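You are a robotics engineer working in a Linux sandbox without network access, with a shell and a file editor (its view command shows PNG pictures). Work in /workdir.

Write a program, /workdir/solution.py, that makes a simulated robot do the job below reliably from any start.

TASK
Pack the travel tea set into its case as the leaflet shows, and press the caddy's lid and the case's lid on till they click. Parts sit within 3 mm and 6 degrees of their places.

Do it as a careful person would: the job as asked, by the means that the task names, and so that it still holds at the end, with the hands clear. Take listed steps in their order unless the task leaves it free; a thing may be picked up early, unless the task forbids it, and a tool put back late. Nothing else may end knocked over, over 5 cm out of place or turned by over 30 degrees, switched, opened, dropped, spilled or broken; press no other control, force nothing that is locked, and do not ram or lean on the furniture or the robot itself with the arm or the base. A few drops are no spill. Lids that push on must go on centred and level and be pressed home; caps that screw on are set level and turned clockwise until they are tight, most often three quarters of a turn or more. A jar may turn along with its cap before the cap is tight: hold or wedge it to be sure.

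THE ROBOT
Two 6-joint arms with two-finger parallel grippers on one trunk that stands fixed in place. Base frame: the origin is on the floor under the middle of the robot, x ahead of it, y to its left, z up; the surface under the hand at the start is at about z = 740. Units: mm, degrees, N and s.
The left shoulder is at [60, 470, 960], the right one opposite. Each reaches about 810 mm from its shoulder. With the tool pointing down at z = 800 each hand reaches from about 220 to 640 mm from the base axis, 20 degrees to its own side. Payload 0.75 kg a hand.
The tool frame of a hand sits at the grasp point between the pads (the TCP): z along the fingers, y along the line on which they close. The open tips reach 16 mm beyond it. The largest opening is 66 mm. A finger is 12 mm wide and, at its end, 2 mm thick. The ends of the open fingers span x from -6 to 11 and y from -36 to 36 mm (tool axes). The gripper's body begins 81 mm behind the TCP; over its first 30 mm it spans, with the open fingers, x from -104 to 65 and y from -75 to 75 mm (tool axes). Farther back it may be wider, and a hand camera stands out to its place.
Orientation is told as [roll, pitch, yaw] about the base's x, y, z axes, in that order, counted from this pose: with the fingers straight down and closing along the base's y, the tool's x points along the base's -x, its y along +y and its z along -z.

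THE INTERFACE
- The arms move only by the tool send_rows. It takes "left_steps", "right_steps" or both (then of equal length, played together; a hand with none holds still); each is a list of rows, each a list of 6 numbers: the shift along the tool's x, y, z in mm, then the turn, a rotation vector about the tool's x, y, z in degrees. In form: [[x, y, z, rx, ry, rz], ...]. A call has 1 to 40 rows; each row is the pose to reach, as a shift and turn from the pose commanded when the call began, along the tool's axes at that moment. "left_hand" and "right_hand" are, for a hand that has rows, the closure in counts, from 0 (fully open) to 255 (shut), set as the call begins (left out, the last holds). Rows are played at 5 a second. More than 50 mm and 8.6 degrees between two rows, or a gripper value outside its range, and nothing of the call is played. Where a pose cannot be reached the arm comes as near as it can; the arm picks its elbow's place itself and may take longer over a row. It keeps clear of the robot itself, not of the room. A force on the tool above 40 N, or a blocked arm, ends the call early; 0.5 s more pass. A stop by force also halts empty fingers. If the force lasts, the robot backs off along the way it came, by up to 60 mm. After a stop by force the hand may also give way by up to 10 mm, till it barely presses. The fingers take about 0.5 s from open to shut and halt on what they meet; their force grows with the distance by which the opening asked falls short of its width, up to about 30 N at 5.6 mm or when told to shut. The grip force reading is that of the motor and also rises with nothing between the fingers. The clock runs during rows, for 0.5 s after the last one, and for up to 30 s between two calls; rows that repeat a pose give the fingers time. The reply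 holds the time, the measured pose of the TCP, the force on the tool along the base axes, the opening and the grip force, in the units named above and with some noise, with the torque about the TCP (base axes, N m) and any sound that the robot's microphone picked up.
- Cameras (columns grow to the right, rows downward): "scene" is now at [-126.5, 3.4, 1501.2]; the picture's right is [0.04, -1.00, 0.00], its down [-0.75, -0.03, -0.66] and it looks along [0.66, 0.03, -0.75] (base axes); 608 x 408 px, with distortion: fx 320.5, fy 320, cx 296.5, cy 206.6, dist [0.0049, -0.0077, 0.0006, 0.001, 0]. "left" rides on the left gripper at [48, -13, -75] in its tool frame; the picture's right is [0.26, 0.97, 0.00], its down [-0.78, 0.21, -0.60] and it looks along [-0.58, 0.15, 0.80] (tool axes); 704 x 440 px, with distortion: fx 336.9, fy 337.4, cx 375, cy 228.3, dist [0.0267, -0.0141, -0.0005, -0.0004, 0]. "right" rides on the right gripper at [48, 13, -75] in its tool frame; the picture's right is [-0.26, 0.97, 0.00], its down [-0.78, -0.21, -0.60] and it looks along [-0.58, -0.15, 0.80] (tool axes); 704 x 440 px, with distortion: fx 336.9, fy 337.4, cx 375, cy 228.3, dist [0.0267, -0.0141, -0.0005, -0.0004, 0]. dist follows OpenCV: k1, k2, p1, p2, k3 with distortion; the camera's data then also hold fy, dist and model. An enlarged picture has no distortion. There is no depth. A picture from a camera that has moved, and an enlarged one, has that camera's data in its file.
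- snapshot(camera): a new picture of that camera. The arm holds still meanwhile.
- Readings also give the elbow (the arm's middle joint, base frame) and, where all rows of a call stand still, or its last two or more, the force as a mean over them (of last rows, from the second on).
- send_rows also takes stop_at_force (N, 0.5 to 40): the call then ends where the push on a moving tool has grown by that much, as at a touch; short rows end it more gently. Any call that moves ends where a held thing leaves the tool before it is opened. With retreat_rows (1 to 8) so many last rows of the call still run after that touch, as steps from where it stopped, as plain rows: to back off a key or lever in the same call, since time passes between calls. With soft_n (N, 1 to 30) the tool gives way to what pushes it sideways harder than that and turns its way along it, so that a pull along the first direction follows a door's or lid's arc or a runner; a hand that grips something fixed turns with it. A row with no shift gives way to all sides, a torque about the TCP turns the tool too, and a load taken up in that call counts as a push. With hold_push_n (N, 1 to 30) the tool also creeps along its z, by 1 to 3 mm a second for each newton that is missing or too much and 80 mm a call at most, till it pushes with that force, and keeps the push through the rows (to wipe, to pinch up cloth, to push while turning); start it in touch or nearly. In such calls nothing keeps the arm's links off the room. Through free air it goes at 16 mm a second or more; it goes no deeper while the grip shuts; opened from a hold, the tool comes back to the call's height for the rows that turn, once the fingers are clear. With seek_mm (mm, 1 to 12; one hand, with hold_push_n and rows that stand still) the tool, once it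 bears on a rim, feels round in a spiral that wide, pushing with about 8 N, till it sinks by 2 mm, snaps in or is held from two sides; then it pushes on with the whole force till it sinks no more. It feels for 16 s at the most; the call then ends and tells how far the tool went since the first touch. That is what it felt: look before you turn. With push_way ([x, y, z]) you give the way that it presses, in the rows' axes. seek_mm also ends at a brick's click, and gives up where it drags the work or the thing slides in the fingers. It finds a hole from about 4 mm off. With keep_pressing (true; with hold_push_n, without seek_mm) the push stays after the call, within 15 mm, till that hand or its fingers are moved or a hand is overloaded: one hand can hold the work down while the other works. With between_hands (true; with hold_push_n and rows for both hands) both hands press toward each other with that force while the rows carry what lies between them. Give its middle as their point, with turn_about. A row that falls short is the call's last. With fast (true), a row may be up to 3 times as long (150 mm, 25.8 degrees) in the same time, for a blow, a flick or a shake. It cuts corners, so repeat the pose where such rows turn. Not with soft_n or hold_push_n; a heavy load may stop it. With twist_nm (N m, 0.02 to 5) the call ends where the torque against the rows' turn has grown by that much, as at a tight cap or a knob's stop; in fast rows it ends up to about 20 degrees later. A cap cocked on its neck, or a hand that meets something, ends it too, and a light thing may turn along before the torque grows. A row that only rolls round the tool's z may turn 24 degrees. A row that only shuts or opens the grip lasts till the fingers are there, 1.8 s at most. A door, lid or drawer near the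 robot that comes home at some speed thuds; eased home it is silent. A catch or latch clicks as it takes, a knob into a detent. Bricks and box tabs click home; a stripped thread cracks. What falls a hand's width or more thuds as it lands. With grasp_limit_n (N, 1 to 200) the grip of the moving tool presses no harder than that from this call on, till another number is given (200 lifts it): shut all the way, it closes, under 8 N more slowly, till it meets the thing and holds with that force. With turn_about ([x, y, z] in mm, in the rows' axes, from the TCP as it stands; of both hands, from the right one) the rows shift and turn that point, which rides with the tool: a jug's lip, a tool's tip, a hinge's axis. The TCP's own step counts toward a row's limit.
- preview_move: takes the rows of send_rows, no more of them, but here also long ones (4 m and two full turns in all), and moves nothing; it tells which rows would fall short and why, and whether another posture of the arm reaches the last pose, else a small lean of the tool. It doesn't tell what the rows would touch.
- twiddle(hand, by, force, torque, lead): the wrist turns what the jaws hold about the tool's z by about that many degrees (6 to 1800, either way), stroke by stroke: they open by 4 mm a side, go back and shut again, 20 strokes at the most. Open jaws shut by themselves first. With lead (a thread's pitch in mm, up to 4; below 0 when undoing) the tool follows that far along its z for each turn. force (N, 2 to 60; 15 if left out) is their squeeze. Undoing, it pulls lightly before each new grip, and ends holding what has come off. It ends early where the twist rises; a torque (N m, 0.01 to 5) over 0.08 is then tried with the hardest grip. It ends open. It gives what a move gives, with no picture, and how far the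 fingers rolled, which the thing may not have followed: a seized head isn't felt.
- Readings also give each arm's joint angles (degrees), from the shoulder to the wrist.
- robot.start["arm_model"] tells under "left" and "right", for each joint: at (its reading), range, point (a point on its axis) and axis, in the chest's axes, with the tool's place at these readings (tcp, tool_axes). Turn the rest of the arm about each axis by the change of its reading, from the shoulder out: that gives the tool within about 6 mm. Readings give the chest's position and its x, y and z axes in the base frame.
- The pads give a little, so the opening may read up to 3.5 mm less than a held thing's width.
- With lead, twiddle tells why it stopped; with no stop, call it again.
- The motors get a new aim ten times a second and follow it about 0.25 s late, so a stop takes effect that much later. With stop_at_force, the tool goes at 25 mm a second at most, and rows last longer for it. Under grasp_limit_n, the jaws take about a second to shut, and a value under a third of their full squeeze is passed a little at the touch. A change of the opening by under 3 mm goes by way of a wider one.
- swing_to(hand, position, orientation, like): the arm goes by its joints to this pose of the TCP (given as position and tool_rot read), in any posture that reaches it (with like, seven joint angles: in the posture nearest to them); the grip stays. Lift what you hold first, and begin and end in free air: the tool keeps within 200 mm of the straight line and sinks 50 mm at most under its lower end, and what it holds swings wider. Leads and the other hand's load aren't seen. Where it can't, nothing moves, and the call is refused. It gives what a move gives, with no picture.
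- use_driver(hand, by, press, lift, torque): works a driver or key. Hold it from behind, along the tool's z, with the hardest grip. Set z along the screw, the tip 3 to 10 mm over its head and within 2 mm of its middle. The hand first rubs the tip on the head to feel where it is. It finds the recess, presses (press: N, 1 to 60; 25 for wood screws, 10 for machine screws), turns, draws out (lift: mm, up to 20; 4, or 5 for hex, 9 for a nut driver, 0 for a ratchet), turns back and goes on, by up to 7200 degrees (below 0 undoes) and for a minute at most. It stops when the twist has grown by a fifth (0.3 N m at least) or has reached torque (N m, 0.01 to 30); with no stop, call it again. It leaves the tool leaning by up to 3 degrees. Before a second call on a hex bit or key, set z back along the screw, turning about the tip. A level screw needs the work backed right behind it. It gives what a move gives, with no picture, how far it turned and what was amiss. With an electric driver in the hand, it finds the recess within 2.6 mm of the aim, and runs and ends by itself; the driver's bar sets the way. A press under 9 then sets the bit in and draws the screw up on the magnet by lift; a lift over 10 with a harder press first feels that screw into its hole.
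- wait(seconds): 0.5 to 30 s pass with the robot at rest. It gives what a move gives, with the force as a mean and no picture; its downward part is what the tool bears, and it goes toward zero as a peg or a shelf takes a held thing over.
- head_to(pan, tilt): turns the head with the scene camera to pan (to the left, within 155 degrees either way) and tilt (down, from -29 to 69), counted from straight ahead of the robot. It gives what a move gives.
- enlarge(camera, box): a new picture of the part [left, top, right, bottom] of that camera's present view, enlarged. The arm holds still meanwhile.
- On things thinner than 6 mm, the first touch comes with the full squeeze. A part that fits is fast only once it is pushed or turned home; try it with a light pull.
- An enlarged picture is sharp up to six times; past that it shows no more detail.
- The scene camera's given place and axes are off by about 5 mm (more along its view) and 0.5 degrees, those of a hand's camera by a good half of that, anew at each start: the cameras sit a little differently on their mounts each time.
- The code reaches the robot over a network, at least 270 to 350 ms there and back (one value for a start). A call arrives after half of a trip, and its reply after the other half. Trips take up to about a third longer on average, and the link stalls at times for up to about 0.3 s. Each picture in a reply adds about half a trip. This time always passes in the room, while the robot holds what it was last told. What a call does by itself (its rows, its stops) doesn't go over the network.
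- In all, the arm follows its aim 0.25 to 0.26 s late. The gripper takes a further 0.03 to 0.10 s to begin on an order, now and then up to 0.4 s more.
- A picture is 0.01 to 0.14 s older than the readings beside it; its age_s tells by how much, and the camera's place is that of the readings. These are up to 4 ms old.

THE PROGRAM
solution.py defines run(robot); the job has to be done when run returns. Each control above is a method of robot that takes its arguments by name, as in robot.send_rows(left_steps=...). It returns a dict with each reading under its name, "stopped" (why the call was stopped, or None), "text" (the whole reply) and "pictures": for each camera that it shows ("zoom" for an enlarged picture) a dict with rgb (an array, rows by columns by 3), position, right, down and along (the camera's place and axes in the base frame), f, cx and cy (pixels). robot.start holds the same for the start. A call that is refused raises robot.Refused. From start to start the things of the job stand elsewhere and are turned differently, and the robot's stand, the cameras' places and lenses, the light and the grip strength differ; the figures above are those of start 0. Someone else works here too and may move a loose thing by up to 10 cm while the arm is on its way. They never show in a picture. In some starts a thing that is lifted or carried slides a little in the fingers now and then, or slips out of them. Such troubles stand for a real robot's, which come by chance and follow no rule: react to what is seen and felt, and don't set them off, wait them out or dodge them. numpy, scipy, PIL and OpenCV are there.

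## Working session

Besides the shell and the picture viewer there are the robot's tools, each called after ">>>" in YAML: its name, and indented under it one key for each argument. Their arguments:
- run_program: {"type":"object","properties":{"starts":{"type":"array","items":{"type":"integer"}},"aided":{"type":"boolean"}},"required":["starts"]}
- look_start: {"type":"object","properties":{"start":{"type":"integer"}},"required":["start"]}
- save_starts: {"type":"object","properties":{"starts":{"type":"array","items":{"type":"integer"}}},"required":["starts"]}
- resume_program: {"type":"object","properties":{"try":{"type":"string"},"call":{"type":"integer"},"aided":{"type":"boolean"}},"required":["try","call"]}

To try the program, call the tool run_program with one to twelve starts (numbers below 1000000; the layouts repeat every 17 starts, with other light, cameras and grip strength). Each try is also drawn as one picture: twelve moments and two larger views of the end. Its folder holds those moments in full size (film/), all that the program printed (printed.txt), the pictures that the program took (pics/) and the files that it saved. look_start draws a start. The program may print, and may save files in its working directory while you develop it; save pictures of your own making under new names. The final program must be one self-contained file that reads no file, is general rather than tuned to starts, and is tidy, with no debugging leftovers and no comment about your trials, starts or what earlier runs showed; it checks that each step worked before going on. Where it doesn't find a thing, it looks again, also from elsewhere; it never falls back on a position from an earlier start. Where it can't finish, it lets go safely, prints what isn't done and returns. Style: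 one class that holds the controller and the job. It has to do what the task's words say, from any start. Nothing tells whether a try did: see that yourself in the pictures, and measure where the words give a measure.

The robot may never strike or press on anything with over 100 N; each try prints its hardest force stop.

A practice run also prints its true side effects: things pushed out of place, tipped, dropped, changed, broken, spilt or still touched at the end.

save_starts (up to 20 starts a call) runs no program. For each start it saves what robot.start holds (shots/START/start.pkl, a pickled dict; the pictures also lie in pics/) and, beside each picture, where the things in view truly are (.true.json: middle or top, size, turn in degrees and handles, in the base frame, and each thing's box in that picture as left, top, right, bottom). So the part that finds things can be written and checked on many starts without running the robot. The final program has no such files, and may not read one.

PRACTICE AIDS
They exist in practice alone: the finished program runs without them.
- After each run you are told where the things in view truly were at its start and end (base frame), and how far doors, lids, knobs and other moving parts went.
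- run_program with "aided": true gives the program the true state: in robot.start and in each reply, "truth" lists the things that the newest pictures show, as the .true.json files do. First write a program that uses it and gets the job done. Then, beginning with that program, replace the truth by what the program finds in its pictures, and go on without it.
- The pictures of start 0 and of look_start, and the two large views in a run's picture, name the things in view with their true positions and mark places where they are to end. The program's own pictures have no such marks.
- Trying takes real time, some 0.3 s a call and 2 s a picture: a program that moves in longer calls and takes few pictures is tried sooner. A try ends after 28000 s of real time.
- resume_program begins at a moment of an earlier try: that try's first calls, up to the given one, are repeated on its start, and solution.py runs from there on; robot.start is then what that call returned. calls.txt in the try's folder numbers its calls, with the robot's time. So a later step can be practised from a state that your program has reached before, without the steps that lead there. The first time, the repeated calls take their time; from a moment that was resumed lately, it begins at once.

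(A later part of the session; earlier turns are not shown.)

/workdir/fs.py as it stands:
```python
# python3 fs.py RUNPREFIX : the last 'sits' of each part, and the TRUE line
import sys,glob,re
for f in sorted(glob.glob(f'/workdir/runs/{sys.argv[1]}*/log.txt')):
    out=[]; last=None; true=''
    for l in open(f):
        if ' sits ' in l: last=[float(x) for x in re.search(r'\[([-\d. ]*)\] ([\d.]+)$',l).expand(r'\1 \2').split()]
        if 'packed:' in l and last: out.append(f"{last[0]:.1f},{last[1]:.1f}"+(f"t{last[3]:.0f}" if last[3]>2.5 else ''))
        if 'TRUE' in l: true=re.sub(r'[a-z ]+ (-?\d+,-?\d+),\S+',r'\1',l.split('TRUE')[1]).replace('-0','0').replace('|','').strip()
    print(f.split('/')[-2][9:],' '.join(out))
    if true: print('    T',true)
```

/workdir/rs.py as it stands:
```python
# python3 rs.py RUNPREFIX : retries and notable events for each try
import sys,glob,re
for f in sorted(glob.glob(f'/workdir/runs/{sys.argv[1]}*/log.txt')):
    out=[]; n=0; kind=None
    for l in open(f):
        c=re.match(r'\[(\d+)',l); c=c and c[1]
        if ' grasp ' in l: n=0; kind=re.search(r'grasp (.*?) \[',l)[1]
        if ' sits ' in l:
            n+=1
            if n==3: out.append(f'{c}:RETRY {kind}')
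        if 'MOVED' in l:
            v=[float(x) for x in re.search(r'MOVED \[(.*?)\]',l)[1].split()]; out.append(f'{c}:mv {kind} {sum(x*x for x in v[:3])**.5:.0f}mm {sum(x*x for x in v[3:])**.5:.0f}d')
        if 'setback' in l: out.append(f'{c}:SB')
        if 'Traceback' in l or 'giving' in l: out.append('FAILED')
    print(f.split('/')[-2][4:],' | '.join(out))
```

>>> run_program:
  starts: [39,40,43,45,49,51,52,53,54,55,64,65]
  aided: true

```text
start 39: the program ran to its end; ended at 1061 s after 650 calls; force stops 0; side effects: none; picture: runs/025_start39/film.png
truly, at the start (base frame, mm): fitted travel case middle [500.0, -47.0, 759.0], turned -77.0 degrees; glass pitcher middle [319.0, -221.0, 767.0], turned -51.0 degrees; travel teapot middle [318.0, -390.0, 763.0], turned -109.0 degrees; china strainer middle [401.0, -506.0, 755.0], turned 66.0 degrees; travel teapot lid middle [340.0, -89.0, 754.0], turned -47.0 degrees; travel cup middle [516.0, 128.0, 755.0], turned -105.0 degrees; travel cup middle [530.0, 209.0, 755.0], turned -3.0 degrees; travel cup middle [541.0, 344.0, 755.0], turned -10.0 degrees; travel cup middle [421.0, 168.0, 755.0], turned -55.0 degrees; travel cup middle [354.0, 30.0, 755.0], turned 72.0 degrees; travel cup middle [568.0, 439.0, 755.0], turned -9.0 degrees; pocket caddy middle [275.0, 15.0, 769.0], turned -60.0 degrees; clay persimmon middle [337.0, 401.0, 755.0], turned -152.0 degrees; bamboo leaf scoop middle [301.0, 153.0, 748.0], turned 37.0 degrees; pocket caddy lid middle [360.0, 272.0, 748.0], turned -91.0 degrees; travel case lid middle [569.0, -310.0, 786.0], turned -155.0 degrees
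truly, at the end (base frame, mm): fitted travel case middle [362.0, 9.0, 759.0], turned -90.0 degrees; travel case lid middle [362.0, 9.0, 817.0], turned -90.0 degrees; red tea bar middle [355.0, 695.0, 752.0], turned -3.0 degrees; blue tea bar middle [432.0, 695.0, 752.0], turned 3.0 degrees; green tea bar middle [510.0, 695.0, 752.0], turned 0.0 degrees
[423] setback: the cup does not sit right.

start 40: the program ran to its end; ended at 959 s after 575 calls; force stops 0; side effects: none; picture: runs/025_start40/film.png
truly, at the start (base frame, mm): fitted travel case middle [525.0, 30.0, 759.0], turned -90.0 degrees; glass pitcher middle [377.0, -174.0, 767.0], turned -104.0 degrees; travel teapot middle [349.0, -301.0, 763.0], turned 18.0 degrees; china strainer middle [409.0, -466.0, 755.0], turned 14.0 degrees; travel teapot lid middle [380.0, -8.0, 754.0], turned 59.0 degrees; travel cup middle [492.0, 195.0, 755.0], turned 103.0 degrees; travel cup middle [587.0, 302.0, 755.0], turned -178.0 degrees; travel cup middle [559.0, 427.0, 755.0], turned -1.0 degrees; travel cup middle [315.0, 222.0, 755.0], turned -12.0 degrees; travel cup middle [388.0, 475.0, 755.0], turned -120.0 degrees; travel cup middle [493.0, 279.0, 755.0], turned 74.0 degrees; pocket caddy middle [408.0, 120.0, 769.0], turned 133.0 degrees; clay persimmon middle [408.0, 319.0, 755.0], turned -82.0 degrees; bamboo leaf scoop middle [335.0, 126.0, 748.0], turned -70.0 degrees; pocket caddy lid middle [336.0, 345.0, 748.0], turned 54.0 degrees; travel case lid middle [597.0, -243.0, 786.0], turned 44.0 degrees
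truly, at the end (base frame, mm): fitted travel case middle [363.0, 7.0, 759.0], turned -89.0 degrees; travel teapot middle [382.0, 67.0, 790.0], turned 78.0 degrees; china strainer middle [382.0, 67.0, 793.0], turned 105.0 degrees; travel case lid middle [363.0, 7.0, 817.0], turned 91.0 degrees; red tea bar middle [405.0, 745.0, 752.0], turned -3.0 degrees

start 43: the program ran to its end; ended at 1016 s after 617 calls; force stops 0; side effects: none; picture: runs/025_start43/film.png
truly, at the start (base frame, mm): fitted travel case middle [500.0, -68.0, 759.0], turned -92.0 degrees; glass pitcher middle [365.0, -192.0, 767.0], turned -11.0 degrees; travel teapot middle [358.0, -308.0, 763.0], turned -110.0 degrees; china strainer middle [393.0, -465.0, 755.0], turned 145.0 degrees; travel teapot lid middle [367.0, -48.0, 754.0], turned 158.0 degrees; travel cup middle [439.0, 137.0, 755.0], turned 166.0 degrees; travel cup middle [587.0, 182.0, 755.0], turned 123.0 degrees; travel cup middle [588.0, 345.0, 755.0], turned 68.0 degrees; travel cup middle [672.0, -87.0, 755.0], turned -2.0 degrees; travel cup middle [558.0, 472.0, 755.0], turned 143.0 degrees; travel cup middle [468.0, 357.0, 755.0], turned -178.0 degrees; pocket caddy middle [392.0, 253.0, 769.0], turned 56.0 degrees; clay persimmon middle [314.0, 259.0, 755.0], turned -137.0 degrees; bamboo leaf scoop middle [489.0, 231.0, 748.0], turned 9.0 degrees; pocket caddy lid middle [354.0, 130.0, 748.0], turned -2.0 degrees; travel case lid middle [605.0, -370.0, 786.0], turned 20.0 degrees
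truly, at the end (base frame, mm): fitted travel case middle [359.0, 13.0, 759.0], turned -90.0 degrees; travel teapot middle [378.0, 73.0, 790.0], turned -33.0 degrees; china strainer middle [379.0, 73.0, 793.0], turned -125.0 degrees; travel teapot lid middle [378.0, 73.0, 816.0], turned 175.0 degrees; travel case lid middle [359.0, 13.0, 817.0], turned 90.0 degrees; red tea bar middle [405.0, 695.0, 752.0], turned -3.0 degrees; blue tea bar middle [482.0, 695.0, 752.0], turned 3.0 degrees
[164] setback: the teapot is not where it was.

start 45: the program ran to its end; ended at 948 s after 594 calls; force stops 0; side effects: none; picture: runs/025_start45/film.png
truly, at the start (base frame, mm): fitted travel case middle [492.0, 25.0, 759.0], turned -94.0 degrees; glass pitcher middle [295.0, -78.0, 767.0], turned -85.0 degrees; travel teapot middle [336.0, -315.0, 763.0], turned 28.0 degrees; china strainer middle [474.0, -285.0, 755.0], turned 133.0 degrees; travel teapot lid middle [359.0, -194.0, 754.0], turned -63.0 degrees; travel cup middle [562.0, 190.0, 755.0], turned 23.0 degrees; travel cup middle [500.0, 406.0, 755.0], turned 165.0 degrees; travel cup middle [432.0, 230.0, 755.0], turned 115.0 degrees; travel cup middle [281.0, 159.0, 755.0], turned 14.0 degrees; travel cup middle [316.0, 482.0, 755.0], turned 114.0 degrees; travel cup middle [545.0, 322.0, 755.0], turned -7.0 degrees; pocket caddy middle [339.0, 42.0, 769.0], turned 115.0 degrees; clay persimmon middle [336.0, 279.0, 755.0], turned 48.0 degrees; bamboo leaf scoop middle [352.0, 134.0, 748.0], turned -93.0 degrees; pocket caddy lid middle [377.0, 365.0, 748.0], turned 122.0 degrees; travel case lid middle [619.0, -228.0, 786.0], turned -87.0 degrees
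truly, at the end (base frame, mm): fitted travel case middle [369.0, 12.0, 759.0], turned -90.0 degrees; travel case lid middle [369.0, 12.0, 817.0], turned -90.0 degrees; red tea bar middle [355.0, 745.0, 752.0], turned -3.0 degrees; blue tea bar middle [432.0, 745.0, 752.0], turned 3.0 degrees
[299] setback: the cup is not where it was.

start 49: the program ran to its end; ended at 900 s after 561 calls; force stops 0; side effects: none; picture: runs/025_start49/film.png
truly, at the start (base frame, mm): fitted travel case middle [552.0, -26.0, 759.0], turned -92.0 degrees; glass pitcher middle [327.0, -133.0, 767.0], turned 100.0 degrees; travel teapot middle [550.0, -461.0, 763.0], turned 166.0 degrees; china strainer middle [364.0, -322.0, 755.0], turned 4.0 degrees; travel teapot lid middle [373.0, -22.0, 754.0], turned 121.0 degrees; travel cup middle [392.0, 89.0, 755.0], turned -116.0 degrees; travel cup middle [608.0, 235.0, 755.0], turned -86.0 degrees; travel cup middle [525.0, 330.0, 755.0], turned -10.0 degrees; travel cup middle [500.0, 159.0, 755.0], turned -159.0 degrees; travel cup middle [330.0, 379.0, 755.0], turned 34.0 degrees; travel cup middle [429.0, 442.0, 755.0], turned 22.0 degrees; pocket caddy middle [442.0, 245.0, 769.0], turned 161.0 degrees; clay persimmon middle [310.0, 83.0, 755.0], turned 84.0 degrees; bamboo leaf scoop middle [308.0, 231.0, 748.0], turned -102.0 degrees; pocket caddy lid middle [533.0, 236.0, 748.0], turned -171.0 degrees; travel case lid middle [564.0, -285.0, 786.0], turned 9.0 degrees
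truly, at the end (base frame, mm): fitted travel case middle [364.0, 41.0, 759.0], turned -89.0 degrees; travel teapot middle [384.0, 102.0, 790.0], turned -165.0 degrees; china strainer middle [384.0, 102.0, 793.0], turned -9.0 degrees; travel case lid middle [364.0, 41.0, 816.0], turned 91.0 degrees; red tea bar middle [405.0, 695.0, 752.0], turned -3.0 degrees; blue tea bar middle [482.0, 695.0, 752.0], turned 3.0 degrees

start 51: the program ran to its end; ended at 925 s after 573 calls; force stops 0; side effects: none; picture: runs/025_start51/film.png
truly, at the start (base frame, mm): fitted travel case middle [525.0, -20.0, 759.0], turned -90.0 degrees; glass pitcher middle [369.0, -205.0, 767.0], turned -94.0 degrees; travel teapot middle [378.0, -345.0, 763.0], turned -100.0 degrees; china strainer middle [418.0, -506.0, 755.0], turned -179.0 degrees; travel teapot lid middle [352.0, -73.0, 754.0], turned -162.0 degrees; travel cup middle [652.0, 153.0, 755.0], turned 75.0 degrees; travel cup middle [426.0, 393.0, 755.0], turned -159.0 degrees; travel cup middle [525.0, 281.0, 755.0], turned -41.0 degrees; travel cup middle [372.0, 109.0, 755.0], turned -96.0 degrees; travel cup middle [316.0, 384.0, 755.0], turned -176.0 degrees; travel cup middle [522.0, 387.0, 755.0], turned 65.0 degrees; pocket caddy middle [323.0, 227.0, 769.0], turned -166.0 degrees; clay persimmon middle [375.0, 42.0, 755.0], turned 166.0 degrees; bamboo leaf scoop middle [296.0, -252.0, 748.0], turned -100.0 degrees; pocket caddy lid middle [441.0, 250.0, 748.0], turned -180.0 degrees; travel case lid middle [582.0, -300.0, 786.0], turned 158.0 degrees
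truly, at the end (base frame, mm): fitted travel case middle [362.0, 9.0, 759.0], turned -89.0 degrees; glass pitcher middle [380.0, 69.0, 775.0], turned -114.0 degrees; travel teapot middle [381.0, 69.0, 790.0], turned -101.0 degrees; china strainer middle [381.0, 69.0, 793.0], turned -82.0 degrees; bamboo leaf scoop middle [320.0, 63.0, 779.0], turned -89.0 degrees; travel case lid middle [362.0, 9.0, 817.0], turned -89.0 degrees; red tea bar middle [405.0, 695.0, 752.0], turned -3.0 degrees; blue tea bar middle [482.0, 695.0, 752.0], turned 3.0 degrees

start 52: the program ran to its end; ended at 1124 s after 736 calls; force stops 0; side effects: none; picture: runs/025_start52/film.png
truly, at the start (base frame, mm): fitted travel case middle [564.0, 94.0, 759.0], turned 97.0 degrees; glass pitcher middle [362.0, -51.0, 767.0], turned -109.0 degrees; travel teapot middle [377.0, -201.0, 763.0], turned -103.0 degrees; china strainer middle [351.0, -326.0, 755.0], turned 16.0 degrees; travel teapot lid middle [396.0, 48.0, 754.0], turned 180.0 degrees; travel cup middle [482.0, 263.0, 755.0], turned -90.0 degrees; travel cup middle [570.0, 329.0, 755.0], turned -120.0 degrees; travel cup middle [619.0, 483.0, 755.0], turned 176.0 degrees; travel cup middle [437.0, 522.0, 755.0], turned -106.0 degrees; travel cup middle [474.0, 392.0, 755.0], turned 26.0 degrees; travel cup middle [531.0, 522.0, 755.0], turned -86.0 degrees; pocket caddy middle [398.0, 285.0, 769.0], turned -114.0 degrees; clay persimmon middle [328.0, 487.0, 755.0], turned -77.0 degrees; bamboo leaf scoop middle [377.0, 170.0, 748.0], turned -35.0 degrees; pocket caddy lid middle [325.0, 276.0, 748.0], turned 90.0 degrees; travel case lid middle [582.0, -196.0, 786.0], turned 45.0 degrees
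truly, at the end (base frame, mm): fitted travel case middle [366.0, 11.0, 759.0], turned 91.0 degrees; travel case lid middle [366.0, 11.0, 817.0], turned 91.0 degrees
[284] setback: the cup is not where it was.
[595] setback: the persimmon does not go in.

start 53: the program ran to its end; ended at 913 s after 560 calls; force stops 0; side effects: none; picture: runs/025_start53/film.png
truly, at the start (base frame, mm): fitted travel case middle [517.0, 24.0, 759.0], turned -85.0 degrees; glass pitcher middle [390.0, -161.0, 767.0], turned -84.0 degrees; travel teapot middle [404.0, -280.0, 763.0], turned -93.0 degrees; china strainer middle [398.0, -447.0, 755.0], turned 151.0 degrees; travel teapot lid middle [333.0, 2.0, 754.0], turned -83.0 degrees; travel cup middle [384.0, 502.0, 755.0], turned -138.0 degrees; travel cup middle [389.0, 391.0, 755.0], turned -86.0 degrees; travel cup middle [308.0, 402.0, 755.0], turned 15.0 degrees; travel cup middle [647.0, -55.0, 755.0], turned -1.0 degrees; travel cup middle [544.0, 272.0, 755.0], turned 62.0 degrees; travel cup middle [633.0, 291.0, 755.0], turned -125.0 degrees; pocket caddy middle [323.0, 199.0, 769.0], turned -166.0 degrees; clay persimmon middle [485.0, 475.0, 755.0], turned -173.0 degrees; bamboo leaf scoop middle [320.0, -96.0, 748.0], turned -89.0 degrees; pocket caddy lid middle [403.0, 266.0, 748.0], turned 23.0 degrees; travel case lid middle [589.0, -232.0, 786.0], turned 31.0 degrees
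truly, at the end (base frame, mm): fitted travel case middle [372.0, 6.0, 759.0], turned -90.0 degrees; travel teapot middle [392.0, 67.0, 790.0], turned -102.0 degrees; china strainer middle [392.0, 68.0, 793.0], turned -125.0 degrees; travel case lid middle [372.0, 7.0, 817.0], turned 90.0 degrees; red tea bar middle [405.0, 745.0, 752.0], turned -3.0 degrees

start 54: the program ran to its end; ended at 938 s after 586 calls; force stops 0; side effects: none; picture: runs/025_start54/film.png
truly, at the start (base frame, mm): fitted travel case middle [531.0, -22.0, 759.0], turned -91.0 degrees; glass pitcher middle [494.0, -202.0, 767.0], turned 108.0 degrees; travel teapot middle [397.0, -309.0, 763.0], turned -10.0 degrees; china strainer middle [529.0, -476.0, 755.0], turned -154.0 degrees; travel teapot lid middle [369.0, -106.0, 754.0], turned 60.0 degrees; travel cup middle [490.0, 289.0, 755.0], turned -83.0 degrees; travel cup middle [587.0, 396.0, 755.0], turned -10.0 degrees; travel cup middle [495.0, 186.0, 755.0], turned -158.0 degrees; travel cup middle [362.0, 194.0, 755.0], turned -158.0 degrees; travel cup middle [498.0, 473.0, 755.0], turned -157.0 degrees; travel cup middle [493.0, 392.0, 755.0], turned 95.0 degrees; pocket caddy middle [615.0, 287.0, 769.0], turned 88.0 degrees; clay persimmon middle [598.0, 193.0, 755.0], turned -99.0 degrees; bamboo leaf scoop middle [386.0, 313.0, 748.0], turned -50.0 degrees; pocket caddy lid middle [393.0, 85.0, 748.0], turned 103.0 degrees; travel case lid middle [649.0, -278.0, 786.0], turned -95.0 degrees
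truly, at the end (base frame, mm): fitted travel case middle [364.0, 13.0, 759.0], turned -89.0 degrees; travel teapot middle [383.0, 74.0, 790.0], turned -10.0 degrees; china strainer middle [383.0, 74.0, 793.0], turned -119.0 degrees; travel case lid middle [365.0, 13.0, 817.0], turned -89.0 degrees; red tea bar middle [405.0, 695.0, 752.0], turned -3.0 degrees; blue tea bar middle [482.0, 695.0, 752.0], turned 3.0 degrees

start 55: the program ran to its end; ended at 1566 s after 965 calls; force stops 0; side effects: none; picture: runs/025_start55/film.png
truly, at the start (base frame, mm): fitted travel case middle [511.0, 57.0, 759.0], turned -93.0 degrees; glass pitcher middle [365.0, -103.0, 767.0], turned 14.0 degrees; travel teapot middle [492.0, -362.0, 763.0], turned 55.0 degrees; china strainer middle [341.0, -394.0, 755.0], turned -95.0 degrees; travel teapot lid middle [315.0, 4.0, 754.0], turned 75.0 degrees; travel cup middle [645.0, 35.0, 755.0], turned -42.0 degrees; travel cup middle [576.0, 419.0, 755.0], turned 155.0 degrees; travel cup middle [417.0, 280.0, 755.0], turned 116.0 degrees; travel cup middle [326.0, 334.0, 755.0], turned 161.0 degrees; travel cup middle [528.0, 322.0, 755.0], turned -28.0 degrees; travel cup middle [419.0, 429.0, 755.0], turned 13.0 degrees; pocket caddy middle [502.0, 238.0, 769.0], turned -165.0 degrees; clay persimmon middle [330.0, 413.0, 755.0], turned 98.0 degrees; bamboo leaf scoop middle [324.0, 116.0, 748.0], turned 123.0 degrees; pocket caddy lid middle [525.0, 519.0, 748.0], turned 65.0 degrees; travel case lid middle [574.0, -189.0, 786.0], turned 176.0 degrees
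truly, at the end (base frame, mm): fitted travel case middle [363.0, 12.0, 759.0], turned -90.0 degrees; travel case lid middle [363.0, 13.0, 817.0], turned -90.0 degrees
[32] setback: the teapot lid slipped out of the fingers.
[33] setback: stopped in row 1 (right hand): the held thing left the tool; 
[138] setback: the pitcher hangs askew in the fingers.
[511] setback: the caddy is not where it was.
[730] setback: the case lid does not go in.
[735] setback: something stands where the case lid was to go.
[844] setback: the case lid does not go in.
[849] setback: something stands where the case lid was to go.
[852] setback: something stands where the case lid was to go.
[855] setback: something stands where the case lid was to go.
[858] setback: something stands where the case lid was to go.

start 64: the program ran to its end; ended at 883 s after 562 calls; force stops 0; side effects: none; picture: runs/025_start64/film.png
truly, at the start (base frame, mm): fitted travel case middle [558.0, 63.0, 759.0], turned 100.0 degrees; glass pitcher middle [431.0, -369.0, 767.0], turned 78.0 degrees; travel teapot middle [331.0, -9.0, 763.0], turned -89.0 degrees; china strainer middle [334.0, -376.0, 755.0], turned 175.0 degrees; travel teapot lid middle [352.0, 110.0, 754.0], turned 49.0 degrees; travel cup middle [550.0, 244.0, 755.0], turned -103.0 degrees; travel cup middle [402.0, 429.0, 755.0], turned -2.0 degrees; travel cup middle [546.0, 575.0, 755.0], turned -61.0 degrees; travel cup middle [573.0, 354.0, 755.0], turned -122.0 degrees; travel cup middle [414.0, 299.0, 755.0], turned 166.0 degrees; travel cup middle [510.0, 476.0, 755.0], turned -76.0 degrees; pocket caddy middle [606.0, 441.0, 769.0], turned 161.0 degrees; clay persimmon middle [404.0, 193.0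, 755.0], turned 176.0 degrees; bamboo leaf scoop middle [383.0, -110.0, 748.0], turned -81.0 degrees; pocket caddy lid middle [338.0, 256.0, 748.0], turned 1.0 degrees; travel case lid middle [619.0, -267.0, 786.0], turned -118.0 degrees
truly, at the end (base frame, mm): fitted travel case middle [370.0, 11.0, 759.0], turned 90.0 degrees; glass pitcher middle [351.0, -50.0, 775.0], turned 124.0 degrees; china strainer middle [351.0, -50.0, 793.0], turned -150.0 degrees; travel case lid middle [370.0, 11.0, 817.0], turned -90.0 degrees

start 65: the program ran to its end; ended at 983 s after 599 calls; force stops 0; side effects: none; picture: runs/025_start65/film.png
truly, at the start (base frame, mm): fitted travel case middle [567.0, 12.0, 759.0], turned -167.0 degrees; glass pitcher middle [299.0, -49.0, 767.0], turned -104.0 degrees; travel teapot middle [336.0, -200.0, 763.0], turned -137.0 degrees; china strainer middle [376.0, -343.0, 755.0], turned -124.0 degrees; travel teapot lid middle [291.0, 66.0, 754.0], turned -107.0 degrees; travel cup middle [286.0, 317.0, 755.0], turned 13.0 degrees; travel cup middle [409.0, 172.0, 755.0], turned -73.0 degrees; travel cup middle [544.0, 348.0, 755.0], turned 57.0 degrees; travel cup middle [412.0, 346.0, 755.0], turned 125.0 degrees; travel cup middle [546.0, 450.0, 755.0], turned 110.0 degrees; travel cup middle [452.0, 526.0, 755.0], turned -86.0 degrees; pocket caddy middle [555.0, 163.0, 769.0], turned -25.0 degrees; clay persimmon middle [366.0, 493.0, 755.0], turned -69.0 degrees; bamboo leaf scoop middle [304.0, 229.0, 748.0], turned -32.0 degrees; pocket caddy lid middle [282.0, 439.0, 748.0], turned 70.0 degrees; travel case lid middle [558.0, -183.0, 786.0], turned -173.0 degrees
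truly, at the end (base frame, mm): fitted travel case middle [367.0, 9.0, 759.0], turned -88.0 degrees; travel teapot middle [385.0, 71.0, 790.0], turned -78.0 degrees; china strainer middle [386.0, 70.0, 793.0], turned -56.0 degrees; travel case lid middle [367.0, 9.0, 817.0], turned -88.0 degrees
```

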